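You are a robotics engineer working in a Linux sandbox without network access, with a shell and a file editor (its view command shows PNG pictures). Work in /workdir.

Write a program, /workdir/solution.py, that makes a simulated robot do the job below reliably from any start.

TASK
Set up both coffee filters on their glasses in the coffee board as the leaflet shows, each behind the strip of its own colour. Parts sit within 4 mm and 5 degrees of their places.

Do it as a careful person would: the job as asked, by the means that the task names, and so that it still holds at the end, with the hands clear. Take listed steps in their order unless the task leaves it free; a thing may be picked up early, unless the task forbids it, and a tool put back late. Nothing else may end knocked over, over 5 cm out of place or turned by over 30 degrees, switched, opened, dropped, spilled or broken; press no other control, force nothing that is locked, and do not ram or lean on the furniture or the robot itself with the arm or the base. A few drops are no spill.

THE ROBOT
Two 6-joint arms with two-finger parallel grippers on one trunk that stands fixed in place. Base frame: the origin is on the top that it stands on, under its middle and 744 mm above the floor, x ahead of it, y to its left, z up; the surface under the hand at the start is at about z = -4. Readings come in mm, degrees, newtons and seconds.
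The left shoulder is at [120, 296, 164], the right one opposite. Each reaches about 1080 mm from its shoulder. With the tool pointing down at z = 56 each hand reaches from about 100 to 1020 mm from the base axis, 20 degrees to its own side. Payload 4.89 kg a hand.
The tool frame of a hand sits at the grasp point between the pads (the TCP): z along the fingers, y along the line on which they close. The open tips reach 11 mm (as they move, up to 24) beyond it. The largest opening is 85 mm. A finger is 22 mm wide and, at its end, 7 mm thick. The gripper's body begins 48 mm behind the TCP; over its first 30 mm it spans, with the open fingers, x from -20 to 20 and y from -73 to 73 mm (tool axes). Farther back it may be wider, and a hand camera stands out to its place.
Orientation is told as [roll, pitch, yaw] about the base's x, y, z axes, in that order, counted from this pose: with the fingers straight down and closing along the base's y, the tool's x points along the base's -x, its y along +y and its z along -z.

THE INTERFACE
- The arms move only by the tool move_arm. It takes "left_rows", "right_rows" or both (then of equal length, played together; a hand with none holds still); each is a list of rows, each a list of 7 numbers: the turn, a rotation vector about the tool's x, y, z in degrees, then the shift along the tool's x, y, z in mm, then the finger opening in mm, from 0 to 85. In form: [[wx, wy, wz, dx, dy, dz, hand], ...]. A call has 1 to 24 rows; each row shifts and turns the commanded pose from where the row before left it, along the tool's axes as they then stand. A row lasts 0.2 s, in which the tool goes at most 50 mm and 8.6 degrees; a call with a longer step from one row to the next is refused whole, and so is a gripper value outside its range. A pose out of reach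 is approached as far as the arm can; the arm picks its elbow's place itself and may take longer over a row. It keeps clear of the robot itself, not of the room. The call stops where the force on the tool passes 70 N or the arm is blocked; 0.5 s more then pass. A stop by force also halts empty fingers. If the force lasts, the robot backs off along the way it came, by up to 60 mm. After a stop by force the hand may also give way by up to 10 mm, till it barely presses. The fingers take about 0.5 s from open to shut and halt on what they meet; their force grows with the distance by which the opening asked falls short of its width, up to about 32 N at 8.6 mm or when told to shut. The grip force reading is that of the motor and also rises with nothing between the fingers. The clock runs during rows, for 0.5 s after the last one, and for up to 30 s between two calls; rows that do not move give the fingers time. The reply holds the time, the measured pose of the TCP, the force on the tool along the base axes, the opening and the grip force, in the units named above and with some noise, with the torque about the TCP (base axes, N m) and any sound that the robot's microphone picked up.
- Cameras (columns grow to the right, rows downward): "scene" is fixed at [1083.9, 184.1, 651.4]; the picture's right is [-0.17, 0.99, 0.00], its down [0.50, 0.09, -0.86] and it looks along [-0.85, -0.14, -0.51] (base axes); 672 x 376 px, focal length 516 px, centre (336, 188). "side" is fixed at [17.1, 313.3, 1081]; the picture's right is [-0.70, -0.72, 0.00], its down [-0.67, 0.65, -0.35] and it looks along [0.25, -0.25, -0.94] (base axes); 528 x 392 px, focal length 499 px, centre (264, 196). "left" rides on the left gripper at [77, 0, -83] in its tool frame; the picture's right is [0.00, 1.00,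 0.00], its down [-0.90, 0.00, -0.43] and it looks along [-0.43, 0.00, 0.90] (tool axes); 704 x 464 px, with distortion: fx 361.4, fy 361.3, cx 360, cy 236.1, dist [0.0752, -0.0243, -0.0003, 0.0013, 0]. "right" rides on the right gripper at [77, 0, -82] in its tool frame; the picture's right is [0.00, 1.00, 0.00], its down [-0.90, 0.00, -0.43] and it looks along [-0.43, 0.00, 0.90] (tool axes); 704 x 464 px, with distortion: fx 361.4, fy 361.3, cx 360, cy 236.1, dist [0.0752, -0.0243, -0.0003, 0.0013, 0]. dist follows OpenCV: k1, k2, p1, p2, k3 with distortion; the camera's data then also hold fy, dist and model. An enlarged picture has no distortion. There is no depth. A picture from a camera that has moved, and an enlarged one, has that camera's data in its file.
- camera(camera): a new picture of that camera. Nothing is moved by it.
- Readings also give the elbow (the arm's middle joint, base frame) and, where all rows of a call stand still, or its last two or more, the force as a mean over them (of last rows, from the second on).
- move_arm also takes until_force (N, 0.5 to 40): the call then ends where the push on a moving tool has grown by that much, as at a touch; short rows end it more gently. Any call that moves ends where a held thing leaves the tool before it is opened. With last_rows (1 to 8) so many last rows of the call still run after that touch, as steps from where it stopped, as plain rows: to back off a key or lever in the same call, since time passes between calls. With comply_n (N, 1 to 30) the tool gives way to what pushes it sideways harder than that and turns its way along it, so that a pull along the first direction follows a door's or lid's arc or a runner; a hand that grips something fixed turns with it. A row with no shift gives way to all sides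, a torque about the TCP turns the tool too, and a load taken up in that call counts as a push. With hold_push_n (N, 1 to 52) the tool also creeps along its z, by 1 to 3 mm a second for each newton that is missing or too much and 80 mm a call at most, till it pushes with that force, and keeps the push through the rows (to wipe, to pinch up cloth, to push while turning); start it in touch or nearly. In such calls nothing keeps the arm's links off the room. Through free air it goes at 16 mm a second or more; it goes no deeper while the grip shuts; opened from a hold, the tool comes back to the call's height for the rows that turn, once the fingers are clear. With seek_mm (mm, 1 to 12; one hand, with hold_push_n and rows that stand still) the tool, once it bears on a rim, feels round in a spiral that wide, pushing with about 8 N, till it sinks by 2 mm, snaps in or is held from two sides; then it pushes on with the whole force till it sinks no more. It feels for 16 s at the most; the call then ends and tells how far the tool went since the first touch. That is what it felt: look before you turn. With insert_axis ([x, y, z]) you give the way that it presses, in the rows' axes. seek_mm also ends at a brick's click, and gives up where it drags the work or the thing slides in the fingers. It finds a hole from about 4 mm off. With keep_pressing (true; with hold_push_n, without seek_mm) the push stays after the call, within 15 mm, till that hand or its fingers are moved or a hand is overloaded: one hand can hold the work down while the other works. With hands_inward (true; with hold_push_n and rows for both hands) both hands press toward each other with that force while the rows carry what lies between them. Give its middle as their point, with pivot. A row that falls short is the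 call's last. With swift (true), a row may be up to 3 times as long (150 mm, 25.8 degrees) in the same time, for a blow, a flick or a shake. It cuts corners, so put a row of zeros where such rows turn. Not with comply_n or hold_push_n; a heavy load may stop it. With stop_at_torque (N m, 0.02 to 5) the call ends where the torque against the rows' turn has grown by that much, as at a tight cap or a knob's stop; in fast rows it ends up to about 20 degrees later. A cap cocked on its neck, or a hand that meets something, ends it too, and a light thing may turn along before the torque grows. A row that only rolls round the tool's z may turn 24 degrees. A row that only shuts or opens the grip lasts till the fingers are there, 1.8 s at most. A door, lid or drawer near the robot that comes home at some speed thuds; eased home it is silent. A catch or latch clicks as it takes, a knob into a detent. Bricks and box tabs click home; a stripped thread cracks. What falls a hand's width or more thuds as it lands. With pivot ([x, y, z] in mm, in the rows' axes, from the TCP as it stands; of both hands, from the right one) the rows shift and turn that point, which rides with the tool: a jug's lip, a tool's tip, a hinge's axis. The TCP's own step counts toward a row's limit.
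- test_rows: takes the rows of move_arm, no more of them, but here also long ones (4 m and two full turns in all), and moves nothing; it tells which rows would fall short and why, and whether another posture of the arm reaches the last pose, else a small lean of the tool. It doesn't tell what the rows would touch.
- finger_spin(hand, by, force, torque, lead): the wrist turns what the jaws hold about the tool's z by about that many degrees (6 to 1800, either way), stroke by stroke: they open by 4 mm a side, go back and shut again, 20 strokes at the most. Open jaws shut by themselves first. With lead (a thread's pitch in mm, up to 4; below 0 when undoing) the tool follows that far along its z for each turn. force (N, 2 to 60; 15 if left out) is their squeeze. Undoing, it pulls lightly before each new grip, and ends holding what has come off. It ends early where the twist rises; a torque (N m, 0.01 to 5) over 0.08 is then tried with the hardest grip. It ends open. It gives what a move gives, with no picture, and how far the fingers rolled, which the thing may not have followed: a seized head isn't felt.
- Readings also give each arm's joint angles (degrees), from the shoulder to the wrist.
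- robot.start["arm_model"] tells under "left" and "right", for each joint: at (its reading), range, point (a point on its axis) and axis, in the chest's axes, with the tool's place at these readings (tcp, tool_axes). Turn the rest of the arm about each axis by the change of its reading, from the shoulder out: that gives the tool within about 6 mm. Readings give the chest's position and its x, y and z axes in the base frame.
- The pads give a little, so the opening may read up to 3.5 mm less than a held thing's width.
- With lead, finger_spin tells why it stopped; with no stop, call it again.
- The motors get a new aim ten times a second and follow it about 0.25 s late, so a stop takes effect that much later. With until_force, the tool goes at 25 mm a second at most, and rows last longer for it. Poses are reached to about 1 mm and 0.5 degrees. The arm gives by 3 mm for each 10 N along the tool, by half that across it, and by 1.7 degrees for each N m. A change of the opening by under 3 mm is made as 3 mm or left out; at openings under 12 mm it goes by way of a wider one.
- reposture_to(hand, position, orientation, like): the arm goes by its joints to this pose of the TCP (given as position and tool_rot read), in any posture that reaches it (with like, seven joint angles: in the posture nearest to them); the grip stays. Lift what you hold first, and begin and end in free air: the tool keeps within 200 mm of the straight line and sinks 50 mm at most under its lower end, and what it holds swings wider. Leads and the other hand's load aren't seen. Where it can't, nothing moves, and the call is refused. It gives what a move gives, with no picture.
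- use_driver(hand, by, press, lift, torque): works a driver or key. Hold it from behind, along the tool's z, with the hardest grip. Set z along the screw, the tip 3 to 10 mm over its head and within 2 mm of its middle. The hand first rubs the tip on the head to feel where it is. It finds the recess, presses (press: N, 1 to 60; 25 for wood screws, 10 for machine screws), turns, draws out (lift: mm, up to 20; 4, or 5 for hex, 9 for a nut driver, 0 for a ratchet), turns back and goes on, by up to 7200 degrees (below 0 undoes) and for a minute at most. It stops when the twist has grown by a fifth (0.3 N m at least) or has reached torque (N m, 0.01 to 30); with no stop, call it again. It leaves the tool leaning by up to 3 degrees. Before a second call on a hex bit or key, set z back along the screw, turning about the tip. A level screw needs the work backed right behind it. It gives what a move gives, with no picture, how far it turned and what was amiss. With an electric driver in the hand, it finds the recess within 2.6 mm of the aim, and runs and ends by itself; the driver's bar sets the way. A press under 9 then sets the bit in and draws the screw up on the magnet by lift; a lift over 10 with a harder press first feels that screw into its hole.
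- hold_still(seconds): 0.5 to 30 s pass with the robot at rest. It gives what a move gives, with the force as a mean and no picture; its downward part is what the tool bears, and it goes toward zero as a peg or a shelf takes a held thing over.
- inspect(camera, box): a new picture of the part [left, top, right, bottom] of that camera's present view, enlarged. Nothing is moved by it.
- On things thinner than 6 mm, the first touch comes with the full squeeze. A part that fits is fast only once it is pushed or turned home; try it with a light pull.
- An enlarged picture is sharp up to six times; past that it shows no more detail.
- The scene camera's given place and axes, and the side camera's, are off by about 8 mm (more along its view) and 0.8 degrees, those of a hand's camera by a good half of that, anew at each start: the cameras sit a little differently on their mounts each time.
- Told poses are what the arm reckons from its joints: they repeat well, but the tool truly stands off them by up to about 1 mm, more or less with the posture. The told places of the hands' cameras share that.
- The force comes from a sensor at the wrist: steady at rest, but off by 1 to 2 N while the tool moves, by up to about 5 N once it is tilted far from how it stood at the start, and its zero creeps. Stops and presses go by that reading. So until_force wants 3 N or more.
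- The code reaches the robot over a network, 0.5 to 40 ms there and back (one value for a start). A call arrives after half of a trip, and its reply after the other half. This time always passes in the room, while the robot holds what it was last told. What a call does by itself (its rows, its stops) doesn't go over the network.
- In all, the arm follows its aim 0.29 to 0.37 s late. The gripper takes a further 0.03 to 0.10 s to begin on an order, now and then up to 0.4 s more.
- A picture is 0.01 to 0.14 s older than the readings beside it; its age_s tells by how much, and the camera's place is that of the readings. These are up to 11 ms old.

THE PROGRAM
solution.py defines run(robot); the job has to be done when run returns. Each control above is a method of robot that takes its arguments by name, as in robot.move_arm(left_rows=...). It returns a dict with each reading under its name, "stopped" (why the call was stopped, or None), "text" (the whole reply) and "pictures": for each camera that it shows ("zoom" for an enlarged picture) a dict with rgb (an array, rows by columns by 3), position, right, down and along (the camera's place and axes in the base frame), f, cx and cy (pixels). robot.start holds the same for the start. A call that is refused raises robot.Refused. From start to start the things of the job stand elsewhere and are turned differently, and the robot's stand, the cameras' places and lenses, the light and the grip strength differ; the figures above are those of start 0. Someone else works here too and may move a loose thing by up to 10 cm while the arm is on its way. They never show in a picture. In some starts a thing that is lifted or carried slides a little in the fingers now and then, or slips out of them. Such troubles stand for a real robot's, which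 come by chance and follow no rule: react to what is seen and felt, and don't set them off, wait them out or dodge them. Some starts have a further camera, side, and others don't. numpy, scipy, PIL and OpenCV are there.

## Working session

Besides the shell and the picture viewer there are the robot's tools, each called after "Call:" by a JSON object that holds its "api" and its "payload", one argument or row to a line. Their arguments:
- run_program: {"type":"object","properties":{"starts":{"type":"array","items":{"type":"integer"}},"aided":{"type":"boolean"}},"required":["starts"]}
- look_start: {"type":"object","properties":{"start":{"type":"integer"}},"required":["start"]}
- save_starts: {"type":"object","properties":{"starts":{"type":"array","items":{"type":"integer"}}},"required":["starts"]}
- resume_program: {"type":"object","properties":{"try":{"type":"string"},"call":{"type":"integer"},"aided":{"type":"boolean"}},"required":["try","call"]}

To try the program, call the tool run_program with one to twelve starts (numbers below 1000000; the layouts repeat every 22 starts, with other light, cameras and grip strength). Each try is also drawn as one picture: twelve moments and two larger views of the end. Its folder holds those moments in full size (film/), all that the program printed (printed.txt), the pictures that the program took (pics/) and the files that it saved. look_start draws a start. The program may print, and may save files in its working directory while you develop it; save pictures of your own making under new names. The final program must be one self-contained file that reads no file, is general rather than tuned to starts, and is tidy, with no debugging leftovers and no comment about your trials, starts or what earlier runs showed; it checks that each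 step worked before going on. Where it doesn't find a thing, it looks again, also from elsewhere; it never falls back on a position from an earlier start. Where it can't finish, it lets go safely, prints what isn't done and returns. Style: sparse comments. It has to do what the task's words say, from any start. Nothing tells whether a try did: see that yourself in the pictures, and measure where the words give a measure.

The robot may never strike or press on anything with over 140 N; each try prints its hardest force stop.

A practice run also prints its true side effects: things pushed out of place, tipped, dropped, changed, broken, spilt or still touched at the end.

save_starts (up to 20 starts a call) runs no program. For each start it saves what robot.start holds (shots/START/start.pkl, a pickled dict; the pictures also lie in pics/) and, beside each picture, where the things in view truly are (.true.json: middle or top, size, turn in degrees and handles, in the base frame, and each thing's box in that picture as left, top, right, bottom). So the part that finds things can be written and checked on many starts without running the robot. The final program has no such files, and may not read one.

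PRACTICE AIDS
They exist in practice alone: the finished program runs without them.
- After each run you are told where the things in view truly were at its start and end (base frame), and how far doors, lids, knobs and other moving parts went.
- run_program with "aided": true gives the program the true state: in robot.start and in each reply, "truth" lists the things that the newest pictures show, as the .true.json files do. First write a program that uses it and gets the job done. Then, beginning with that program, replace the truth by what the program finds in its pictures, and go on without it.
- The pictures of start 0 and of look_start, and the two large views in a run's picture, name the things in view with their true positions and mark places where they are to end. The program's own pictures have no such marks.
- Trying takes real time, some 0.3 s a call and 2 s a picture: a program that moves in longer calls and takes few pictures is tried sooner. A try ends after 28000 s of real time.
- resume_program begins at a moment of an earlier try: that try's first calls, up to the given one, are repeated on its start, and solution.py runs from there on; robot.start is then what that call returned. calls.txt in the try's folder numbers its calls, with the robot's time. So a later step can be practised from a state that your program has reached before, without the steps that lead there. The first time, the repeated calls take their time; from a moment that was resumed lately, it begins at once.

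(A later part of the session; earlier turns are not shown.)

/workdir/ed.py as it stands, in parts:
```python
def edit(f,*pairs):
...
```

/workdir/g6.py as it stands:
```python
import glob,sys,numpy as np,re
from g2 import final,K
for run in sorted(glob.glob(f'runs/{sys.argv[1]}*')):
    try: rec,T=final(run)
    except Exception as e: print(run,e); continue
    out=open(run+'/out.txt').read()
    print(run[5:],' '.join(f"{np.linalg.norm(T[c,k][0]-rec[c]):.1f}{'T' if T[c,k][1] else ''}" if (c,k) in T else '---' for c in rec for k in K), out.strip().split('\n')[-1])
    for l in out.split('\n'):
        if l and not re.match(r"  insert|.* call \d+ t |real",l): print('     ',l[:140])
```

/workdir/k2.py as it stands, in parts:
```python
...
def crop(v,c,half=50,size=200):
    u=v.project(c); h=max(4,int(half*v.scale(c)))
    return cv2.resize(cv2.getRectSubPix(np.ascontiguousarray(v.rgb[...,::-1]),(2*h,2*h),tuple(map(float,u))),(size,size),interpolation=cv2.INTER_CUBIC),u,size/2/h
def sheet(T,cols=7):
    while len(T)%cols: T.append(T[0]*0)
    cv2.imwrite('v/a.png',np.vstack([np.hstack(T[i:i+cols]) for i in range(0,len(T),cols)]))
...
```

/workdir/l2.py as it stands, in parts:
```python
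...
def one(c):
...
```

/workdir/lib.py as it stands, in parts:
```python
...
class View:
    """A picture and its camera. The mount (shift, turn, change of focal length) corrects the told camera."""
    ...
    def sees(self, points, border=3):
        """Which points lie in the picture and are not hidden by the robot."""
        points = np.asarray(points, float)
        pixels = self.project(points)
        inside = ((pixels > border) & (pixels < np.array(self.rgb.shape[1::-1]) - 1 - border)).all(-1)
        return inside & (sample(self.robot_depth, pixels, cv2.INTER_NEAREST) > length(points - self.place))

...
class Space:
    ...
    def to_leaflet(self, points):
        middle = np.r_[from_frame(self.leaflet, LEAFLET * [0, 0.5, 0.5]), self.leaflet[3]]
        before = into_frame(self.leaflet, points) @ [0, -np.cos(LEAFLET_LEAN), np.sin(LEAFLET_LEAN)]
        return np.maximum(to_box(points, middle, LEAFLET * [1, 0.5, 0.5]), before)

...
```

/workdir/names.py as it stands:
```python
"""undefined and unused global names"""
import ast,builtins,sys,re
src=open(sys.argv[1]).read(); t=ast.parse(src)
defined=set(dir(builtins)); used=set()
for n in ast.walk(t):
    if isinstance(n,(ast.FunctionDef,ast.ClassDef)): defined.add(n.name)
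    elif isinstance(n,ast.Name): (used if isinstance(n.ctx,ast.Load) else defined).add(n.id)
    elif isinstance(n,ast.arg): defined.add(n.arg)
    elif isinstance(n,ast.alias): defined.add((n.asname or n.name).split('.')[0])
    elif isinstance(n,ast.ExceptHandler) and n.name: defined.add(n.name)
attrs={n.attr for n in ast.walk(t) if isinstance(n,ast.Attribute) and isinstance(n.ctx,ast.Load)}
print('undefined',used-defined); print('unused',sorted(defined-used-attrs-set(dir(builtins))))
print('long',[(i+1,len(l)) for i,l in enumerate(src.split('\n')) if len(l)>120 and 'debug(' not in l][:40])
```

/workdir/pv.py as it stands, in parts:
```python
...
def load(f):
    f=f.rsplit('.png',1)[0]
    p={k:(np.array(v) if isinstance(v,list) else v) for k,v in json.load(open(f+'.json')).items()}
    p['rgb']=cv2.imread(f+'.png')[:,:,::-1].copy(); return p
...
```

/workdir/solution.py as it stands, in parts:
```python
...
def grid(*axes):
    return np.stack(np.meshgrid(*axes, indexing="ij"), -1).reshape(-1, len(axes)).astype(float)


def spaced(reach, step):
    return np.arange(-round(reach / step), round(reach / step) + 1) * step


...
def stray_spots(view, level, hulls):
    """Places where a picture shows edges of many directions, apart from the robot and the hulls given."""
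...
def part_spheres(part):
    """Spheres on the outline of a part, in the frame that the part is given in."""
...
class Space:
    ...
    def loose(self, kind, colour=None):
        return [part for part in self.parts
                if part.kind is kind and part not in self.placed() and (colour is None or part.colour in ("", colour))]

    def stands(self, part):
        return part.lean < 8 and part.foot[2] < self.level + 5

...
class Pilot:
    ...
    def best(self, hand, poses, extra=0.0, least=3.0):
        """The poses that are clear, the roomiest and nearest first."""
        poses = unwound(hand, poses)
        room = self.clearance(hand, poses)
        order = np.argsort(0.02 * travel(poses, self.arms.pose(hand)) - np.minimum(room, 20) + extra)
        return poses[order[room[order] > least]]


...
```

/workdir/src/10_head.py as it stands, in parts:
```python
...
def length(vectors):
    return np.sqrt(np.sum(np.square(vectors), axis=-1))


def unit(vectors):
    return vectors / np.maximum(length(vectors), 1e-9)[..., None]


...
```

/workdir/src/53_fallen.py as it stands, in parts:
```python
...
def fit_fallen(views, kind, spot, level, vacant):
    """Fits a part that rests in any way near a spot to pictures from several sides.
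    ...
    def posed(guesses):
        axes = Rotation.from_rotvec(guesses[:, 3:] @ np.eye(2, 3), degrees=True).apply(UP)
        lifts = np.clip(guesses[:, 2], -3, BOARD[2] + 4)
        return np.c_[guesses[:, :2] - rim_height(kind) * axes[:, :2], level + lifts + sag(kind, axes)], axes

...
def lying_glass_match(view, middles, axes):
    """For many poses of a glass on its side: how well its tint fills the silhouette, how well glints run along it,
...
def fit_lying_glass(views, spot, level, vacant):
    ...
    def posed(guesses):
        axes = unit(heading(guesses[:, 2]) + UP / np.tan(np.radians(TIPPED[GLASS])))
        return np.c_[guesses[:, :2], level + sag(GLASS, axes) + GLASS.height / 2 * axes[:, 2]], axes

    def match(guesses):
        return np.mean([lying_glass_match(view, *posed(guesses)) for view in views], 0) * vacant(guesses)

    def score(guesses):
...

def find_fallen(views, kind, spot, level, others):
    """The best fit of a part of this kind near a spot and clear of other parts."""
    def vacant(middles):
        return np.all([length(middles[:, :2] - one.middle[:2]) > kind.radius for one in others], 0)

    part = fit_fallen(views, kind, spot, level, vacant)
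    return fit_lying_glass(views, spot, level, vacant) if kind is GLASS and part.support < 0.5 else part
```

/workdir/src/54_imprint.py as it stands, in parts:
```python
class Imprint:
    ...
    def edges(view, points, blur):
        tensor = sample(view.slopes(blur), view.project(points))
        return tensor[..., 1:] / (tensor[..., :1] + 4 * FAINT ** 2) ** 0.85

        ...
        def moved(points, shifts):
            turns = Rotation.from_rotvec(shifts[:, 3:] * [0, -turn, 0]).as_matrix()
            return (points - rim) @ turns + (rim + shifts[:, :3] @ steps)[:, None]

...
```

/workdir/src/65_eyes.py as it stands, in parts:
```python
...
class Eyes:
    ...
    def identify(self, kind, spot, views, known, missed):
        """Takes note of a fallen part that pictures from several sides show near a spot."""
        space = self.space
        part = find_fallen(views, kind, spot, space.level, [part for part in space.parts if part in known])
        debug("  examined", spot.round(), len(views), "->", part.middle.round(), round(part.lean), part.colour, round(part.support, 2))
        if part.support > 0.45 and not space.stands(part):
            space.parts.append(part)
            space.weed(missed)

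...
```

Call:
{"api": "run_program", "payload": {
  "starts": [331,333],
  "aided": true
}}

```text
start 331: the program ran to its end; ended at 1631 s after 1005 calls; force stops 0; side effects: none; picture: runs/032_start331/film.png
truly, at the start (base frame, mm): coffee glass middle [249.0, 225.0, 33.0], turned -47.0 degrees; silver filter plate middle [135.0, -275.0, 6.0], turned 121.0 degrees; silver filter chamber middle [395.0, 290.0, 23.0], turned -64.0 degrees; silver filter press middle [399.0, -157.0, 11.0], turned -19.0 degrees; silver filter lid middle [241.0, 327.0, 9.0], turned 105.0 degrees; coffee glass middle [431.0, -45.0, 33.0], turned -57.0 degrees; gold filter plate middle [376.0, 108.0, 6.0], turned -110.0 degrees; gold filter chamber middle [516.0, -266.0, 23.0], turned -153.0 degrees; gold filter press middle [93.0, 215.0, 11.0], turned -162.0 degrees; gold filter lid middle [325.0, -324.0, 9.0], turned -145.0 degrees; coffee filter leaflet middle [586.0, 53.0, 128.0], turned -77.0 degrees; coffee board middle [242.0, -19.0, 6.0], turned -80.0 degrees
truly, at the end (base frame, mm): coffee glass middle [252.0, -83.0, 45.0], turned 34.0 degrees; silver filter plate middle [230.0, 46.0, 84.0], turned 112.0 degrees; silver filter chamber middle [230.0, 46.0, 113.0], turned -14.0 degrees; silver filter press middle [253.0, -31.0, 44.0], turned -73.0 degrees; silver filter lid middle [241.0, 327.0, 9.0], turned 105.0 degrees; coffee glass middle [230.0, 45.0, 45.0], turned -57.0 degrees; gold filter plate middle [252.0, -82.0, 84.0], turned -16.0 degrees; gold filter chamber middle [252.0, -82.0, 113.0], turned -69.0 degrees; gold filter press middle [93.0, 215.0, 11.0], turned -162.0 degrees; gold filter lid middle [325.0, -324.0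, 9.0], turned -145.0 degrees; coffee board middle [242.0, -19.0, 6.0], turned -80.0 degrees; coffee filter leaflet middle [586.0, 53.0, 128.0], turned -77.0 degrees

start 333: the program ran to its end; ended at 433 s after 327 calls; force stops 0; side effects: none; picture: runs/032_start333/film.png
truly, at the start (base frame, mm): coffee glass middle [395.0, 44.0, 32.0], turned -97.0 degrees; silver filter plate middle [-45.0, -337.0, 5.0], turned -13.0 degrees; silver filter chamber middle [130.0, 218.0, 22.0], turned -39.0 degrees; silver filter press middle [204.0, -398.0, 11.0], turned 74.0 degrees; silver filter lid middle [15.0, 120.0, 8.0], turned 72.0 degrees; coffee glass middle [229.0, -285.0, 32.0], turned -1.0 degrees; gold filter plate middle [216.0, 357.0, 5.0], turned 159.0 degrees; gold filter chamber middle [290.0, -197.0, 22.0], turned 156.0 degrees; gold filter press middle [340.0, 199.0, 11.0], turned 109.0 degrees; gold filter lid middle [128.0, -311.0, 8.0], turned -154.0 degrees; coffee filter leaflet middle [522.0, -148.0, 127.0], turned -110.0 degrees
truly, at the end (base frame, mm): coffee glass middle [211.0, 11.0, 44.0], turned -127.0 degrees; silver filter plate middle [211.0, 11.0, 83.0], turned -72.0 degrees; silver filter chamber middle [211.0, 11.0, 112.0], turned -38.0 degrees; silver filter press middle [212.0, 10.0, 119.0], turned 51.0 degrees; silver filter lid middle [211.0, 11.0, 147.0], turned 123.0 degrees; coffee glass middle [180.0, -114.0, 44.0], turned 63.0 degrees; gold filter plate middle [179.0, -115.0, 83.0], turned 72.0 degrees; gold filter chamber middle [180.0, -114.0, 112.0], turned 95.0 degrees; gold filter press middle [181.0, -115.0, 119.0], turned 59.0 degrees; gold filter lid middle [180.0, -114.0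, 147.0], turned -114.0 degrees; coffee board middle [195.0, -51.0, 6.0], turned -104.0 degrees; coffee filter leaflet middle [522.0, -148.0, 127.0], turned -110.0 degrees
```

```bash
cd /workdir && python g6.py 032 | grep -v -e test_rows -e "heard: thud" -e "slipped out" -e "True True [gcl]" -e "True True plate" -e "seat \[ *-*0\. *-*0\." | cut -c1-110 | head -60
```

```text
032_start331 0.7 1.2 1.2 --- --- 1.3 1.6 1.6 --- --- real 1466 cpu 337
        DROP over seat [ 17. -52.  10.] 201
        confirm False True chamber 0.0
        examined [ 287. -159.   17.] 3 -> [ 272. -136.   42.] 91  0.66
        pick [ 272. -136.   42.] [ 0.35 -0.94 -0.01] 0.66 [('left', [-70.0, 61.0])] 238
        put_down -30 249
        DROP over seat [ 12. -54.  15.] 306
        confirm False True press 0.0
        examined [247. -32.  17.] 3 -> [240. -39.  18.] 136  0.32
        examined [270. 109.  17.] 3 -> [279.  82.  24.] 64  0.28
        examined [469.  80.  17.] 3 -> [487. 101.  18.] 73  0.38
        examined [457. 130.  17.] 3 -> [471. 159.  25.] 73  0.49
      The press of the silver filter: there is no room for the fingers.
        examined [238. -32.  17.] 3 -> [253. -30.  45.] 54  0.42
        examined [656. 337.  17.] 3 -> [658. 369.  22.] 65  0.29
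        examined [ 33. 187.  17.] 3 -> [ 67. 223.  25.] 67  0.3
        examined [457. 130.  17.] 3 -> [464. 177.   9.] 111  0.42
        examined [446. 181.  17.] 3 -> [478. 178.  13.] 104  0.41
        examined [469.  80.  17.] 3 -> [481.  63.  33.] 73  0.35
        examined [434. 232.  17.] 3 -> [444. 206.  27.] 77  0.36
        examined [481.  29.  17.] 3 -> [491.  35.  25.] 60  0.27
        examined [493. -21.  17.] 3 -> [508.   7.  20.] 77  0.36
        examined [504. -72.  17.] 3 -> [539. -80.  25.] 105  0.41
        examined [ 516. -123.   17.] 3 -> [540. -99.  33.] 96  0.34
        examined [ 528. -173.   17.] 3 -> [ 557. -149.   12.] 126  0.25
        examined [253. -28.  16.] 3 -> [287.   3.  33.] 79  0.4
        examined [618. 542.  16.] 3 -> [631. 522.  19.] 62  0.22
        examined [607. 594.  16.] 2 -> [607. 612.  17.] 78  0.33
        examined [481.  29.  17.] 3 -> [505.  61.  28.] 104  0.33
        examined [469.  80.  17.] 3 -> [499.  80.  11.] 104  0.43
        examined [493. -21.  17.] 3 -> [514. -10.  29.] 117  0.32
        examined [457. 130.  17.] 3 -> [474. 114.  27.] 63  0.28
        examined [504. -72.  17.] 3 -> [532. -61.  15.] 104  0.38
        examined [446. 181.  17.] 3 -> [478. 181.  16.] 104  0.35
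        examined [ 516. -123.   17.] 3 -> [ 543. -103.   27.] 103  0.39
        examined [434. 232.  17.] 3 -> [454. 202.  25.] 61  0.31
        examined [ 528. -173.   17.] 3 -> [ 525. -140.   31.] 75  0.33
        examined [254. -18.  16.] 3 -> [253. -30.  45.] 56  0.54
      The press of the silver filter: there is no room for the fingers.
        examined [253. -17.  16.] 3 -> [253. -30.  45.] 55  0.51
      The press of the silver filter: there is no room for the fingers.
        examined [246. -27.  16.] 3 -> [253. -30.  45.] 55  0.5
      The press of the silver filter: there is no room for the fingers.
        examined [253. -18.  17.] 3 -> [252. -30.  44.] 55  0.53
      The press of the silver filter: there is no room for the fingers.
        examined [255. -17.  17.] 3 -> [253. -30.  44.] 55  0.52
      The press of the silver filter: there is no room for the fingers.
        examined [254. -17.  17.] 3 -> [252. -30.  44.] 56  0.52
      The press of the silver filter: there is no room for the fingers.
        examined [254. -17.  17.] 3 -> [252. -30.  44.] 55  0.53
      The press of the silver filter: there is no room for the fingers.
        examined [253. -18.  17.] 3 -> [252. -29.  44.] 56  0.52
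      The press of the silver filter: there is no room for the fingers.
      Stopped: the press of the silver filter could not be set up. Not in place: the press of the silver filte
032_start333 1.1 1.1 1.1 2.4 1.1 0.7 1.0 0.7 2.0 0.7 real 386 cpu 41
      The plate of the gold filter: it is not where it was.
        confirm True True press 0.74
        confirm True True press 0.85
```

```bash
cd /workdir && cat > e.py <<'E'
from ed import edit
edit('src/53_fallen.py',
("""        return np.mean([lying_glass_match(view, *posed(guesses)) for view in views], 0) * vacant(guesses)
""","""        middles, axes = posed(guesses)
        return np.mean([lying_glass_match(view, middles, axes) for view in views], 0) * vacant(middles)
"""),
(("def find_fallen(","    part = fit_fallen("),'''def find_fallen(views, kind, spot, level, vacant):
    """The best fit of a part of this kind near a spot, with its middle at a place that is vacant."""
'''))
edit('src/65_eyes.py',
("""        part = find_fallen(views, kind, spot, space.level, [part for part in space.parts if part in known])
""","""
        def vacant(middles):
            apart = [length((middles - one.middle)[:, :2]) > kind.radius for one in space.parts if one in known]
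            return np.all(apart, 0) & (space.to_leaflet(middles) > 7)

        part = find_fallen(views, kind, spot, space.level, vacant)
"""))
E
python e.py; ./build.sh; cat src/40_room.py | sed -n 24,125p; cat src/54_imprint.py src/56_survey.py; awk 'length>120 {print FILENAME": "$0}' src/*.py | cut -c1-170
```

```text
    scores = np.concatenate([score(some) for some in np.array_split(candidates, len(candidates) // 1000 + 1)])
    return candidates[np.argsort(-scores)[:count]]


def find_table(views, level):
    """The table top as an upright frame at its middle, and its half sizes."""
    step = 12
    axis = np.arange(-1320, 1321, step)
    cells = grid(axis, axis, [level])
    green, other = np.zeros((2, len(cells)))
    for view in views:
        steep = unit(view.place - cells)[:, 2]
        weight = view.sees(cells) * (steep > 0.25) * np.minimum(1, 600 * steep / length(view.place - cells))
        table = is_table(view.tone(cells))
        green, other = np.maximum(green, weight * table), np.maximum(other, weight * ~table)
    votes = (np.where(green > 0.3 * other, 1.0, -0.5 * (other > 0)) - 0.01).reshape(len(axis), -1)
    best = -np.inf, None, None
    for yaw in np.arange(-45.0, 45.0):
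        turned = ndimage.rotate(votes, -yaw, reshape=False, order=1)
        spans = [slice(len(axis) // 2 - 30, len(axis) // 2 + 30)] * 2
        for k in (0, 1) * 3:
            sums = np.cumsum(np.r_[0, turned[:, spans[1]].sum(1) if k == 0 else turned[spans[0]].sum(0)])
            end = max(1, (sums - np.minimum.accumulate(sums)).argmax())
            spans[k] = slice(sums[:end].argmin(), end)
        total = turned[tuple(spans)].sum()
        if total > best[0]:
            best = total, yaw, np.array([[axis[span.start], axis[span.stop - 1]] for span in spans])
    _, yaw, limits = best
    return np.r_[from_frame([0, 0, level, yaw], np.r_[limits.mean(1), 0]), yaw], (np.ptp(limits, axis=1) + step) / 2


def board_likeness(view, frames):
    """How well a picture shows wood, two bright strips and table all round at each of these frames."""
    frames = frames[:, None]
    wood = grid([-118, -100, -20, 0, 20, 100, 118], [-48, -20, 20, 48], [BOARD[2]])
    strips = grid([-83, -65, -47, 47, 65, 83], [STRIP_Y - 2, STRIP_Y + 2], [BOARD[2]])
    around = np.vstack([grid(np.linspace(-110, 110, 6), [-72, 72], [11]), grid([-142, 142], [-40, 0, 40], [11])])
    wood, strips, around = (from_frame(frames, points) for points in (wood, strips, around))
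    tones = view.tone(wood)
    lift = view.tone(strips)[..., 2] - np.median(tones[..., 2], axis=1)[:, None]
    return (0.5 * (is_wood(tones) & view.sees(wood)).mean(1) + 0.3 * np.clip(lift / 0.45, 0, 1).mean(1)
            + 0.2 * is_table(view.tone(around)).mean(1))


def find_board(view, level):
    """The board's rough frame, with the strips on its -y side, or None."""
    step = 4
    offsets = spaced(1.6 * (view.place[2] - level), step)
    cells = grid(view.place[0] + offsets, view.place[1] + offsets, [level + BOARD[2]])
    wood = (is_wood(view.tone(cells)) & view.sees(cells)).reshape(len(offsets), -1)
    labels, _ = ndimage.label(ndimage.binary_opening(ndimage.binary_closing(wood), iterations=2))
    shares = np.bincount(labels.ravel()) * step ** 2 / (4 * BOARD[0] * BOARD[1])
    best = None, 0.6
    for label in np.flatnonzero((shares > 0.2) & (shares < 2.2)):
        middle = cells[labels.ravel() == label].mean(0)
        frames = grid(*[spaced(40, 10)] * 2, [level], np.arange(0, 360, 8)) + np.r_[middle[:2], 0, 0]
        for frame in frames[np.argsort(-board_likeness(view, frames))[:4]]:
            found = climb(lambda many: board_likeness(view, many), frame, [6, 6, 0, 4], 4)
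            best = max(best, found, key=lambda pair: pair[1])
    return best[0]


def read_strips(view, board):
    """The x of each colour's recess in the board's frame, or None unless both strips are plain to see."""
    xs = np.array([-RECESS_X, RECESS_X])
    strips, wood = (from_frame(board, [grid(x + spaced(20, 5), [y], [BOARD[2]]) for x in xs])
                    for y in (STRIP_Y, STRIP_Y + 11))
    yellowness = np.median(view.tone(strips) @ [1, -1, 0], 1)
    lift = np.median((view.tone(strips) - view.tone(wood))[..., 2], 1)
    if view.sees(strips).mean() < 0.8 or lift.min() < 0.22 or np.ptp(yellowness) < 0.4:
        return None
    return dict(zip(("silver", "gold"), xs[np.argsort(yellowness)]))


def find_leaflet(views, board):
    """The frame at the middle of the leaflet's front edge, from its outline against the table."""
    def on_sheet(xs, heights):
        return np.array([[x, z * np.tan(LEAFLET_LEAN), z] for x in xs for z in heights])

    across, heights = np.linspace(-200, 200, 9), [8, 20, 50, 90, 140, 200, 250]
    sheet = on_sheet(across, heights)
    beside = np.vstack([on_sheet([-235, -220, 220, 235], heights[:4]), grid(across, [-8, -22], [0])])

    def likeness(frames):
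        inner, outer = from_frame(frames[:, None], sheet), from_frame(frames[:, None], beside)
        total = np.zeros(len(frames))
        for view in views:
            tones, seen = view.tone(inner), view.sees(inner)
            paper = (seen & is_paper(tones)).sum(1)
            votes = paper - 3.0 * (seen & is_table(tones)).sum(1)
            tones, seen = view.tone(outer), view.sees(outer)
            votes += 0.4 * np.minimum((seen & is_table(tones)).sum(1), paper) - (seen & is_paper(tones)).sum(1)
            total += votes * min(1.0, 600 / length(view.place - board[:3]))
        return total

    guesses = grid(np.arange(-240, 241, 30), np.arange(90, 400, 20), [0], np.arange(-36, 37, 9))
    frames = np.c_[from_frame(board, guesses[:, :3]), board[3] + guesses[:, 3]]
    found = [climb(likeness, frame, [12, 12, 0, 4], 4) for frame in frames[np.argsort(-likeness(frames))[:4]]]
    return max(found, key=lambda pair: pair[1])[0]


class Imprint:
    """How a part looks between the fingers, so that a slide can be measured later. All in the tool's frame."""

    # Besides the rims: sieves and lower edges (radii from and to, height, degrees to either side of the camera).
    BANDS = {GLASS: [(24.5, 26.5, 0, 55)], PLATE: [(0, 17, 12.5, 180)], CHAMBER: [(24.7, 26.7, 0.5, 55)],
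             PRESS: [(8, 21, 2.5, 180)], LID: []}

    def __init__(self, view, part):
        bands = [(radius - 1.8, radius + 1, height, 180) for radius, height, face in CIRCLES[part.kind] if face > 0]
        points = np.vstack([radius * heading(spaced(span, 30 / radius)) + height * UP
                            for low, high, height, span in bands + self.BANDS[part.kind]
                            for radius in np.arange(high, low, -0.35)])
        across = unit(np.cross(part.axis, view.place - part.foot))
        points = part.foot + points @ [np.cross(across, part.axis), across, part.axis]
        weights = length(self.edges(view, points, 0.8)) ** 2 * view.sees(points) + 1e-9
        self.points = np.random.default_rng(0).choice(points, 1200, p=weights / weights.sum())
        self.looks = {blur: self.edges(view, self.points, blur) for blur in (0.8, 2.4)}
        self.part, self.shift = part, np.zeros(4)

    @staticmethod
    def edges(view, points, blur):
        tensor = sample(view.slopes(blur), view.project(points))
        return tensor[..., 1:] / (tensor[..., :1] + 4 * FAINT ** 2) ** 0.85

    def follow(self, view):
        """The part as it lies now, and how well that matches the picture."""
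        part, rim, seen = self.part, rim_of(self.part), view.sees(self.points)
        steps, scale = sight_frame(view, rim, part.kind.radius), view.scale(rim)
        steps[:2] = np.array([[0, 1, 0], 1.6 * part.axis]) / scale
        turn, pinch = 1.4 / (part.kind.radius * scale), (tip_reach(part.grip.width) - 6) * UP

        def moved(points, shifts):
            turns = Rotation.from_rotvec(shifts[:, 3:] * [0, -turn, 0]).as_matrix()
            return (points - rim) @ turns + (rim + shifts[:, :3] @ steps)[:, None]

        def match(shifts, blur=0.8, count=None):
            before, now = self.looks[blur][seen][:count], self.edges(view, moved(self.points[seen][:count], shifts), blur)
            alike = np.sum(before * now, (1, 2)) / np.sqrt(np.sum(before ** 2) * np.sum(now ** 2, (1, 2)) + 1e-9)
            slides = moved(pinch[None], shifts)[:, 0] - pinch
            return alike - (1 - alike) * length(np.c_[slides * [0.06, 0, 0.036], 2.2 * turn * shifts[:, 3]])

        # A greater change has to match clearly better to be believed.
        best, likeness = climb(match, self.shift, [2, 1, 0, 0], 5)
        for far in (False, True):
            guesses = best[None]
            if far and likeness < 0.8:
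                guesses = grid([best[0], -part.foot[1] * scale], spaced(14 * scale, 3), spaced(12, 4), spaced(0.9 / turn, 4))
                rough = np.concatenate([match(some, 2.4, 150) for some in np.array_split(guesses, 20)])
                guesses = guesses[np.argsort(-rough)[:5]]
            for shift, better in (climb(match, guess, [2] * 4, 7) for guess in guesses):
                if better > likeness + 0.05:
                    best, likeness = shift, better
        self.shift = best
        foot, top = moved(np.array([part.foot, part.foot + part.axis]), best[None])[0]
        return replace(part, foot=foot, axis=top - foot), likeness


class Survey:
    """Places the marks that were sighted, and learns from them how the hands' cameras sit and how high the table is."""

    def __init__(self):
        self.state = np.zeros(15)
        self.spread = np.array([4, 4, 6, 0.45, 0.45, 0.45, 0.004] * 2 + [8.0])
        self.mounts = {"left": self.state[:7], "right": self.state[7:14]}
        self.marks, self.sightings = {}, []

    @property
    def level(self):
        return self.state[14]

    def add(self, key, hand, view, point, height, depth_error):
        """Notes a sighting of a mark that lies at a known height over the table."""
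        local = (point - view.place) @ view.axes / [1, 1, 1 + view.mount[6]]
        number = self.marks.setdefault(key, len(self.sightings))
        self.sightings.append([number, hand == "right", view.told_place, view.told_axes, local, height, depth_error])

    def solve(self, state, table, weights=1.0):
        """The marks' places, and how far each sighting is off them in units of its error."""
        numbers, right, places, axes, local, heights, depth_errors = table
        mounts = state[:14].reshape(2, 7)[right.astype(int)]
        local = Rotation.from_rotvec(mounts[:, 3:6], degrees=True).apply(local * (1 + mounts[:, 6:] * UP))
        points = places + np.einsum("nij,nj->ni", axes, local + mounts[:, :3]) - (state[14] + heights)[:, None] * UP
        rays = np.einsum("nij,nj->ni", axes, unit(local))
        along, distances = rays[:, :, None] * rays[:, None], length(local)[:, None, None]
        trust = (np.eye(3) - along) / np.hypot(0.45, distances / 700) + along / (distances * depth_errors[:, None, None])
        pull = (trust @ trust)[:, :2] * np.reshape(weights, (-1, 1, 1))
        matrices, sums = np.tile(1e-9 * np.eye(2), (len(points), 1, 1)), np.zeros((len(points), 2, 1))
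        np.add.at(matrices, numbers, pull[..., :2])
        np.add.at(sums, numbers, pull @ points[..., None])
        spots = np.linalg.solve(matrices, sums)[..., 0]
        points[:, :2] -= spots[numbers]
        return spots, np.einsum("nij,nj->ni", trust, points)

    def adjust(self, fresh=0):
        """Gives each mark's x and y. One of the fresh sightings that disagrees shows that its mark has moved."""
        table = [np.array(column) for column in zip(*self.sightings)]

        def errors(scaled):
            off = self.solve(scaled * self.spread, table)[1]
            return np.r_[(off / (1 + length(off)[:, None] ** 2 / 4) ** 0.25).ravel(), scaled]

        result = optimize.least_squares(errors, self.state / self.spread, ftol=1e-4)
        self.state[:] = result.x * self.spread
        numbers, off = table[0], length(self.solve(self.state, table)[1])
        for k in range(len(numbers) - fresh, len(numbers)):
            if off[numbers == numbers[k]][-2:].max() > 5:
                self.marks = {key: k if number == numbers[k] else number for key, number in self.marks.items()}
                self.sightings[k][0] = numbers[k] = k
        # The arm's own error changes with its posture, so the latest sightings count most.
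        ages = np.triu(numbers[:, None] == numbers, 1).sum(1)
        spots, _ = self.solve(self.state, table, 0.25 ** ages)
        return {key: spots[number] for key, number in self.marks.items()}
src/52_detect.py:     """A chamber's circles may pass for those of a press or a lid. But a press hides the coffee, and a lid has its knob."""
src/54_imprint.py:             before, now = self.looks[blur][seen][:count], self.edges(view, moved(self.points[seen][:count], shifts), blur)
src/54_imprint.py:                 guesses = grid([best[0], -part.foot[1] * scale], spaced(14 * scale, 3), spaced(12, 4), spaced(0.9 / turn, 4))
src/56_survey.py:         trust = (np.eye(3) - along) / np.hypot(0.45, distances / 700) + along / (distances * depth_errors[:, None, None])
src/65_eyes.py:             same = [part for part in space.loose(seen.kind) if space.stands(part) and length(part.foot - seen.foot) < 40]
src/65_eyes.py:         hulls = [part.middle + 1.25 * (part_spheres(part)[:, :3] - part.middle) for part in space.parts if part in known]
src/65_eyes.py:         spots = stray_spots(view, space.level, hulls + list(np.stack([points - 3 * tangents, points + 3 * tangents], 1)))
src/65_eyes.py:         debug("  examined", spot.round(), len(views), "->", part.middle.round(), round(part.lean), part.colour, round(part.support, 2))
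```

```bash
cd /workdir && cat > e.py <<'E'
from ed import edit
edit('src/52_detect.py',("A chamber's circles may pass for those of a press or a lid. But a press hides the coffee, and a lid has its knob.","A chamber's circles may pass for a press or a lid, but a press hides the coffee and a lid has its knob."))
edit('src/54_imprint.py',
("""            before, now = self.looks[blur][seen][:count], self.edges(view, moved(self.points[seen][:count], shifts), blur)
""","""            before = self.looks[blur][seen][:count]
            now = self.edges(view, moved(self.points[seen][:count], shifts), blur)
"""),
("""                guesses = grid([best[0], -part.foot[1] * scale], spaced(14 * scale, 3), spaced(12, 4), spaced(0.9 / turn, 4))
""","""                sideways = best[0], -part.foot[1] * scale
                guesses = grid(sideways, spaced(14 * scale, 3), spaced(12, 4), spaced(0.9 / turn, 4))
"""))
edit('src/56_survey.py',
("""        trust = (np.eye(3) - along) / np.hypot(0.45, distances / 700) + along / (distances * depth_errors[:, None, None])
""","""        trust = ((np.eye(3) - along) / np.hypot(0.45, distances / 700)
                 + along / (distances * depth_errors[:, None, None]))
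"""))
edit('src/65_eyes.py',
("same = [part for part in space.loose(seen.kind) if space.stands(part) and length(part.foot - seen.foot) < 40]","same = [one for one in space.loose(seen.kind) if space.stands(one) and length(one.foot - seen.foot) < 40]"),
("hulls = [part.middle + 1.25 * (part_spheres(part)[:, :3] - part.middle) for part in space.parts if part in known]","hulls = [one.middle + 1.25 * (part_spheres(one)[:, :3] - one.middle) for one in space.parts if one in known]"),
("""        spots = stray_spots(view, space.level, hulls + list(np.stack([points - 3 * tangents, points + 3 * tangents], 1)))
""","""        hulls.extend(np.stack([points - 3 * tangents, points + 3 * tangents], 1))
        spots = stray_spots(view, space.level, hulls)
"""))
E
python e.py; ./build.sh clean; python names.py solution.py; wc -l solution.py; rm -rf src_033; cp -r src src_033; cp solution.py good_033.py
```

```text
undefined set()
unused ['_']
long []
2087 solution.py
```

Call:
{"api": "run_program", "payload": {
  "starts": [410,411,412,413,414,415,416,417,418,419]
}}

```text
start 410: the program ran to its end; ended at 424 s after 335 calls; force stops 0; side effects: none; picture: runs/033_start410/film.png
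truly, at the start (base frame, mm): coffee glass middle [239.0, 195.0, 34.0], turned -64.0 degrees; silver filter plate middle [446.0, -208.0, 7.0], turned 115.0 degrees; silver filter chamber middle [331.0, 232.0, 24.0], turned 137.0 degrees; silver filter press middle [400.0, 58.0, 13.0], turned 134.0 degrees; silver filter lid middle [234.0, 400.0, 10.0], turned 54.0 degrees; coffee glass middle [311.0, -166.0, 34.0], turned -92.0 degrees; gold filter plate middle [11.0, 161.0, 7.0], turned 93.0 degrees; gold filter chamber middle [215.0, -222.0, 24.0], turned -162.0 degrees; gold filter press middle [352.0, 141.0, 13.0], turned 74.0 degrees; gold filter lid middle [328.0, -426.0, 10.0], turned -112.0 degrees; coffee filter leaflet middle [576.0, 59.0, 129.0], turned -81.0 degrees; coffee board middle [236.0, 10.0, 8.0], turned -78.0 degrees
truly, at the end (base frame, mm): coffee glass middle [248.0, -53.0, 46.0], turned -14.0 degrees; silver filter plate middle [221.0, 74.0, 85.0], turned 75.0 degrees; silver filter chamber middle [221.0, 74.0, 114.0], turned -153.0 degrees; silver filter press middle [221.0, 73.0, 121.0], turned 124.0 degrees; silver filter lid middle [222.0, 74.0, 149.0], turned 164.0 degrees; coffee glass middle [222.0, 74.0, 46.0], turned 158.0 degrees; gold filter plate middle [248.0, -53.0, 85.0], turned -167.0 degrees; gold filter chamber middle [248.0, -52.0, 114.0], turned 138.0 degrees; gold filter press middle [248.0, -52.0, 121.0], turned 124.0 degrees; gold filter lid middle [248.0, -53.0, 149.0], turned -153.0 degrees; coffee board middle [236.0, 10.0, 8.0], turned -78.0 degrees; coffee filter leaflet middle [576.0, 59.0, 129.0], turned -81.0 degrees

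start 411: the program ran to its end; ended at 516 s after 388 calls; force stops 0; side effects: none; picture: runs/033_start411/film.png
truly, at the start (base frame, mm): coffee glass middle [253.0, 118.0, 35.0], turned -72.0 degrees; silver filter plate middle [313.0, -371.0, 8.0], turned 8.0 degrees; silver filter chamber middle [137.0, 12.0, 25.0], turned -170.0 degrees; silver filter press middle [410.0, 100.0, 13.0], turned -99.0 degrees; silver filter lid middle [424.0, 276.0, 11.0], turned -83.0 degrees; coffee glass middle [399.0, -252.0, 35.0], turned -67.0 degrees; gold filter plate middle [266.0, 219.0, 8.0], turned 89.0 degrees; gold filter chamber middle [218.0, -249.0, 25.0], turned -17.0 degrees; gold filter press middle [424.0, -147.0, 13.0], turned -64.0 degrees; gold filter lid middle [509.0, -391.0, 11.0], turned 20.0 degrees; coffee filter leaflet middle [600.0, -41.0, 130.0], turned -86.0 degrees; coffee board middle [299.0, -54.0, 8.0], turned -84.0 degrees
truly, at the end (base frame, mm): coffee glass middle [292.0, 11.0, 47.0], turned -22.0 degrees; silver filter plate middle [291.0, 11.0, 86.0], turned -52.0 degrees; silver filter chamber middle [291.0, 10.0, 115.0], turned 109.0 degrees; silver filter press middle [291.0, 11.0, 121.0], turned -39.0 degrees; silver filter lid middle [292.0, 10.0, 150.0], turned -25.0 degrees; coffee glass middle [306.0, -118.0, 47.0], turned -107.0 degrees; gold filter plate middle [306.0, -119.0, 86.0], turned 87.0 degrees; gold filter chamber middle [306.0, -119.0, 115.0], turned -79.0 degrees; gold filter press middle [305.0, -119.0, 121.0], turned -75.0 degrees; gold filter lid middle [305.0, -118.0, 150.0], turned 3.0 degrees; coffee board middle [299.0, -54.0, 8.0], turned -84.0 degrees; coffee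 filter leaflet middle [600.0, -41.0, 130.0], turned -86.0 degrees
The press of the silver filter: it slipped out of the fingers.
The lid of the gold filter: it slipped out of the fingers.

start 412: the program ran to its end; ended at 442 s after 337 calls; force stops 0; side effects: none; picture: runs/033_start412/film.png
truly, at the start (base frame, mm): coffee glass middle [239.0, 108.0, 31.0], turned -128.0 degrees; silver filter plate middle [51.0, -157.0, 4.0], turned 23.0 degrees; silver filter chamber middle [389.0, 129.0, 21.0], turned 8.0 degrees; silver filter press middle [36.0, -287.0, 9.0], turned 77.0 degrees; silver filter lid middle [85.0, 194.0, 7.0], turned 7.0 degrees; coffee glass middle [404.0, -303.0, 31.0], turned -60.0 degrees; gold filter plate middle [386.0, -140.0, 4.0], turned 159.0 degrees; gold filter chamber middle [307.0, -340.0, 21.0], turned -130.0 degrees; gold filter press middle [204.0, 260.0, 9.0], turned 6.0 degrees; gold filter lid middle [310.0, -473.0, 7.0], turned 176.0 degrees; coffee filter leaflet middle [604.0, -106.0, 126.0], turned -91.0 degrees
truly, at the end (base frame, mm): coffee glass middle [254.0, -43.0, 43.0], turned -58.0 degrees; silver filter plate middle [255.0, -42.0, 82.0], turned -97.0 degrees; silver filter chamber middle [254.0, -42.0, 111.0], turned 77.0 degrees; silver filter press middle [255.0, -41.0, 117.0], turned 116.0 degrees; silver filter lid middle [255.0, -42.0, 146.0], turned 38.0 degrees; coffee glass middle [251.0, -172.0, 43.0], turned -79.0 degrees; gold filter plate middle [252.0, -173.0, 82.0], turned -141.0 degrees; gold filter chamber middle [252.0, -173.0, 111.0], turned -171.0 degrees; gold filter press middle [252.0, -173.0, 117.0], turned 76.0 degrees; gold filter lid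 middle [252.0, -172.0, 146.0], turned 105.0 degrees; coffee board middle [252.0, -108.0, 4.0], turned -91.0 degrees; coffee filter leaflet middle [604.0, -106.0, 126.0], turned -91.0 degrees

start 413: the program ran to its end; ended at 437 s after 334 calls; force stops 0; side effects: none; picture: runs/033_start413/film.png
truly, at the start (base frame, mm): coffee glass middle [300.0, 150.0, 29.0], turned 129.0 degrees; silver filter plate middle [211.0, -370.0, 2.0], turned -122.0 degrees; silver filter chamber middle [326.0, 269.0, 19.0], turned 89.0 degrees; silver filter press middle [353.0, -143.0, 8.0], turned -79.0 degrees; silver filter lid middle [193.0, 141.0, 5.0], turned 177.0 degrees; coffee glass middle [316.0, -250.0, 29.0], turned -89.0 degrees; gold filter plate middle [49.0, 166.0, 2.0], turned -171.0 degrees; gold filter chamber middle [65.0, -111.0, 19.0], turned 56.0 degrees; gold filter press middle [169.0, 260.0, 8.0], turned -102.0 degrees; gold filter lid middle [254.0, -520.0, 5.0], turned 42.0 degrees; coffee filter leaflet middle [568.0, -126.0, 124.0], turned -85.0 degrees; coffee board middle [244.0, -39.0, 3.0], turned -94.0 degrees
truly, at the end (base frame, mm): coffee glass middle [248.0, 26.0, 41.0], turned 129.0 degrees; silver filter plate middle [248.0, 26.0, 80.0], turned -71.0 degrees; silver filter chamber middle [248.0, 26.0, 109.0], turned 170.0 degrees; silver filter press middle [247.0, 26.0, 116.0], turned -120.0 degrees; silver filter lid middle [247.0, 26.0, 144.0], turned 177.0 degrees; coffee glass middle [241.0, -103.0, 41.0], turned -99.0 degrees; gold filter plate middle [240.0, -103.0, 80.0], turned -150.0 degrees; gold filter chamber middle [241.0, -104.0, 109.0], turned 86.0 degrees; gold filter press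 middle [240.0, -103.0, 116.0], turned -71.0 degrees; gold filter lid middle [241.0, -103.0, 144.0], turned 11.0 degrees; coffee board middle [244.0, -39.0, 3.0], turned -94.0 degrees; coffee filter leaflet middle [568.0, -126.0, 124.0], turned -85.0 degrees

start 414: the program ran to its end; ended at 465 s after 339 calls; force stops 0; side effects: none; picture: runs/033_start414/film.png
truly, at the start (base frame, mm): coffee glass middle [447.0, 216.0, 30.0], turned 180.0 degrees; silver filter plate middle [-45.0, 106.0, 3.0], turned 46.0 degrees; silver filter chamber middle [516.0, 467.0, 20.0], turned -149.0 degrees; silver filter press middle [113.0, 140.0, 9.0], turned -72.0 degrees; silver filter lid middle [617.0, 240.0, 6.0], turned 100.0 degrees; coffee glass middle [224.0, 71.0, 30.0], turned -131.0 degrees; gold filter plate middle [387.0, 408.0, 3.0], turned 157.0 degrees; gold filter chamber middle [-181.0, 40.0, 20.0], turned 117.0 degrees; gold filter press middle [493.0, 339.0, 9.0], turned 58.0 degrees; gold filter lid middle [105.0, -24.0, 6.0], turned 38.0 degrees; coffee filter leaflet middle [454.0, -6.0, 126.0], turned -147.0 degrees
truly, at the end (base frame, mm): coffee glass middle [320.0, 275.0, 42.0], turned -170.0 degrees; silver filter plate middle [320.0, 275.0, 81.0], turned 17.0 degrees; silver filter chamber middle [321.0, 275.0, 110.0], turned -129.0 degrees; silver filter lid middle [320.0, 275.0, 145.0], turned 110.0 degrees; coffee glass middle [214.0, 200.0, 42.0], turned -162.0 degrees; gold filter plate middle [215.0, 201.0, 81.0], turned -113.0 degrees; gold filter chamber middle [214.0, 201.0, 110.0], turned 151.0 degrees; gold filter press middle [215.0, 201.0, 117.0], turned 147.0 degrees; gold filter lid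 middle [215.0, 201.0, 145.0], turned -22.0 degrees; coffee board middle [267.0, 238.0, 4.0], turned -145.0 degrees; coffee filter leaflet middle [454.0, -6.0, 126.0], turned -147.0 degrees
The chamber of the gold filter: it is not where it was.
The chamber of the gold filter: it is not where it was.

start 415: the program ran to its end; ended at 441 s after 345 calls; force stops 0; side effects: none; picture: runs/033_start415/film.png
truly, at the start (base frame, mm): coffee glass middle [366.0, 108.0, 34.0], turned 123.0 degrees; silver filter plate middle [64.0, -276.0, 7.0], turned 101.0 degrees; silver filter chamber middle [396.0, -48.0, 24.0], turned -35.0 degrees; silver filter press middle [284.0, -417.0, 13.0], turned -149.0 degrees; silver filter lid middle [169.0, 210.0, 10.0], turned -82.0 degrees; coffee glass middle [410.0, -246.0, 34.0], turned -97.0 degrees; gold filter plate middle [135.0, 72.0, 7.0], turned 47.0 degrees; gold filter chamber middle [158.0, -581.0, 24.0], turned -138.0 degrees; gold filter press middle [143.0, -84.0, 13.0], turned -67.0 degrees; gold filter lid middle [400.0, -515.0, 10.0], turned -123.0 degrees; coffee filter leaflet middle [606.0, -98.0, 130.0], turned -94.0 degrees; coffee board middle [264.0, -119.0, 8.0], turned -96.0 degrees
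truly, at the end (base frame, mm): coffee glass middle [271.0, -54.0, 46.0], turned 163.0 degrees; silver filter plate middle [271.0, -53.0, 85.0], turned 91.0 degrees; silver filter chamber middle [271.0, -54.0, 114.0], turned -95.0 degrees; silver filter press middle [270.0, -53.0, 121.0], turned -168.0 degrees; silver filter lid middle [271.0, -54.0, 149.0], turned -112.0 degrees; coffee glass middle [258.0, -183.0, 46.0], turned -67.0 degrees; gold filter plate middle [259.0, -183.0, 85.0], turned -3.0 degrees; gold filter chamber middle [259.0, -183.0, 114.0], turned 152.0 degrees; gold filter press middle [259.0, -183.0, 121.0], turned -68.0 degrees; gold filter lid middle [259.0, -183.0, 149.0], turned 177.0 degrees; coffee board middle [264.0, -119.0, 8.0], turned -96.0 degrees; coffee filter leaflet middle [606.0, -98.0, 130.0], turned -94.0 degrees

start 416: the program ran to its end; ended at 437 s after 337 calls; force stops 0; side effects: none; picture: runs/033_start416/film.png
truly, at the start (base frame, mm): coffee glass middle [281.0, 122.0, 30.0], turned 37.0 degrees; silver filter plate middle [126.0, -583.0, 3.0], turned 42.0 degrees; silver filter chamber middle [387.0, 28.0, 20.0], turned -117.0 degrees; silver filter press middle [310.0, -410.0, 8.0], turned -41.0 degrees; silver filter lid middle [316.0, 225.0, 6.0], turned -19.0 degrees; coffee glass middle [121.0, -274.0, 30.0], turned 75.0 degrees; gold filter plate middle [507.0, 229.0, 3.0], turned -33.0 degrees; gold filter chamber middle [363.0, -141.0, 20.0], turned -117.0 degrees; gold filter press middle [131.0, 99.0, 8.0], turned -63.0 degrees; gold filter lid middle [313.0, -316.0, 6.0], turned -154.0 degrees; coffee filter leaflet middle [522.0, -214.0, 125.0], turned -104.0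 degrees
truly, at the end (base frame, mm): coffee glass middle [233.0, -15.0, 42.0], turned -33.0 degrees; silver filter plate middle [232.0, -16.0, 81.0], turned 9.0 degrees; silver filter chamber middle [232.0, -16.0, 110.0], turned -127.0 degrees; silver filter press middle [232.0, -15.0, 116.0], turned -68.0 degrees; silver filter lid middle [232.0, -16.0, 145.0], turned 0.0 degrees; coffee glass middle [201.0, -141.0, 42.0], turned 45.0 degrees; gold filter plate middle [202.0, -142.0, 81.0], turned 40.0 degrees; gold filter chamber middle [201.0, -141.0, 110.0], turned -131.0 degrees; gold filter press middle [201.0, -141.0, 116.0], turned -22.0 degrees; gold filter lid middle [201.0, -141.0, 145.0], turned 126.0 degrees; coffee board middle [217.0, -78.0, 3.0], turned -104.0 degrees; coffee filter leaflet middle [522.0, -214.0, 125.0], turned -104.0 degrees

start 417: the program ran to its end; ended at 521 s after 381 calls; force stops 0; side effects: none; picture: runs/033_start417/film.png
truly, at the start (base frame, mm): coffee glass middle [322.0, 123.0, 37.0], turned -99.0 degrees; silver filter plate middle [110.0, -220.0, 10.0], turned -40.0 degrees; silver filter chamber middle [207.0, 157.0, 27.0], turned 58.0 degrees; silver filter press middle [147.0, -99.0, 15.0], turned -146.0 degrees; silver filter lid middle [131.0, 24.0, 13.0], turned -151.0 degrees; coffee glass middle [229.0, -319.0, 37.0], turned -117.0 degrees; gold filter plate middle [391.0, 30.0, 10.0], turned -5.0 degrees; gold filter chamber middle [357.0, -324.0, 27.0], turned 114.0 degrees; gold filter press middle [151.0, 280.0, 15.0], turned -123.0 degrees; gold filter lid middle [227.0, -470.0, 13.0], turned 27.0 degrees; coffee filter leaflet middle [575.0, -71.0, 132.0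], turned -102.0 degrees; coffee board middle [267.0, -56.0, 10.0], turned -93.0 degrees
truly, at the end (base frame, mm): coffee glass middle [271.0, 9.0, 49.0], turned -150.0 degrees; silver filter plate middle [270.0, 9.0, 88.0], turned -20.0 degrees; silver filter chamber middle [270.0, 9.0, 117.0], turned 38.0 degrees; silver filter press middle [271.0, 9.0, 123.0], turned -96.0 degrees; silver filter lid middle [270.0, 9.0, 152.0], turned -101.0 degrees; coffee glass middle [263.0, -122.0, 49.0], turned -57.0 degrees; gold filter plate middle [264.0, -122.0, 88.0], turned -55.0 degrees; gold filter chamber middle [264.0, -121.0, 117.0], turned 144.0 degrees; gold filter press middle [264.0, -121.0, 123.0], turned -163.0 degrees; gold filter lid middle [264.0, -122.0, 152.0], turned -23.0 degrees; coffee board middle [267.0, -56.0, 10.0], turned -93.0 degrees; coffee filter leaflet middle [575.0, -71.0, 132.0], turned -102.0 degrees

start 418: the program ran to its end; ended at 476 s after 354 calls; force stops 0; side effects: none; picture: runs/033_start418/film.png
truly, at the start (base frame, mm): coffee glass middle [368.0, 145.0, 33.0], turned -76.0 degrees; silver filter plate middle [242.0, -385.0, 6.0], turned -151.0 degrees; silver filter chamber middle [356.0, 295.0, 23.0], turned 79.0 degrees; silver filter press middle [138.0, -85.0, 12.0], turned -169.0 degrees; silver filter lid middle [220.0, 442.0, 9.0], turned 133.0 degrees; coffee glass middle [383.0, -256.0, 33.0], turned -69.0 degrees; gold filter plate middle [211.0, 178.0, 6.0], turned -83.0 degrees; gold filter chamber middle [483.0, -300.0, 23.0], turned 77.0 degrees; gold filter press middle [102.0, 179.0, 12.0], turned 83.0 degrees; gold filter lid middle [224.0, -287.0, 9.0], turned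 101.0 degrees; coffee filter leaflet middle [587.0, 64.0, 128.0], turned -98.0 degrees; coffee board middle [292.0, -54.0, 7.0], turned -84.0 degrees
truly, at the end (base frame, mm): coffee glass middle [285.0, 10.0, 45.0], turned -16.0 degrees; silver filter plate middle [286.0, 11.0, 84.0], turned 158.0 degrees; silver filter chamber middle [286.0, 11.0, 113.0], turned 129.0 degrees; silver filter press middle [285.0, 11.0, 120.0], turned 171.0 degrees; silver filter lid middle [287.0, 12.0, 148.0], turned -148.0 degrees; coffee glass middle [298.0, -119.0, 45.0], turned -70.0 degrees; gold filter plate middle [299.0, -119.0, 84.0], turned -93.0 degrees; gold filter chamber middle [298.0, -118.0, 113.0], turned 58.0 degrees; gold filter press middle [299.0, -118.0, 120.0], turned -156.0 degrees; gold filter lid middle [298.0, -119.0, 148.0], turned 102.0 degrees; coffee board middle [292.0, -54.0, 7.0], turned -84.0 degrees; coffee filter leaflet middle [587.0, 64.0, 128.0], turned -98.0 degrees
The glass of the gold filter: it is not where it was.
The glass of the gold filter: it is not where it was.

start 419: the program ran to its end; ended at 476 s after 358 calls; force stops 0; side effects: none; picture: runs/033_start419/film.png
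truly, at the start (base frame, mm): coffee glass middle [249.0, 225.0, 33.0], turned -47.0 degrees; silver filter plate middle [135.0, -275.0, 6.0], turned 121.0 degrees; silver filter chamber middle [395.0, 290.0, 23.0], turned -64.0 degrees; silver filter press middle [399.0, -157.0, 11.0], turned -19.0 degrees; silver filter lid middle [241.0, 327.0, 9.0], turned 105.0 degrees; coffee glass middle [431.0, -45.0, 33.0], turned -57.0 degrees; gold filter plate middle [376.0, 108.0, 6.0], turned -110.0 degrees; gold filter chamber middle [516.0, -266.0, 23.0], turned -153.0 degrees; gold filter press middle [93.0, 215.0, 11.0], turned -162.0 degrees; gold filter lid middle [325.0, -324.0, 9.0], turned -145.0 degrees; coffee filter leaflet middle [586.0, 53.0, 128.0], turned -77.0 degrees; coffee board middle [242.0, -19.0, 6.0], turned -80.0 degrees
truly, at the end (base frame, mm): coffee glass middle [253.0, -83.0, 45.0], turned 33.0 degrees; silver filter plate middle [231.0, 45.0, 84.0], turned 113.0 degrees; silver filter chamber middle [231.0, 44.0, 113.0], turned -84.0 degrees; silver filter press middle [230.0, 45.0, 119.0], turned -19.0 degrees; silver filter lid middle [231.0, 44.0, 148.0], turned 94.0 degrees; coffee glass middle [231.0, 46.0, 45.0], turned -77.0 degrees; gold filter plate middle [252.0, -82.0, 84.0], turned -21.0 degrees; gold filter chamber middle [252.0, -83.0, 113.0], turned 137.0 degrees; gold filter press middle [252.0, -83.0, 119.0], turned -113.0 degrees; gold filter lid middle [252.0, -82.0, 148.0], turned 175.0 degrees; coffee board middle [242.0, -19.0, 6.0], turned -80.0 degrees; coffee filter leaflet middle [586.0, 53.0, 128.0], turned -77.0 degrees
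```

```bash
cd /workdir && cat > m4.py <<'E'
from k2 import *
T=[]
for f in sorted(glob.glob('runs/033_start414/pics/*.png'))[-26:]:
    v=View(load(f),np.zeros(7),[]); c=np.array([320,275,130.])
    if v.sees(c,30) and unit(v.place-c)[2]>0.9: 
        im=crop(v,c,50,170)[0]; cv2.putText(im,f.split('/')[-1],(3,14),0,.45,(0,255,255)); T.append(im)
sheet(T[-7:])
E
python m4.py
```

```text
(no output)
```

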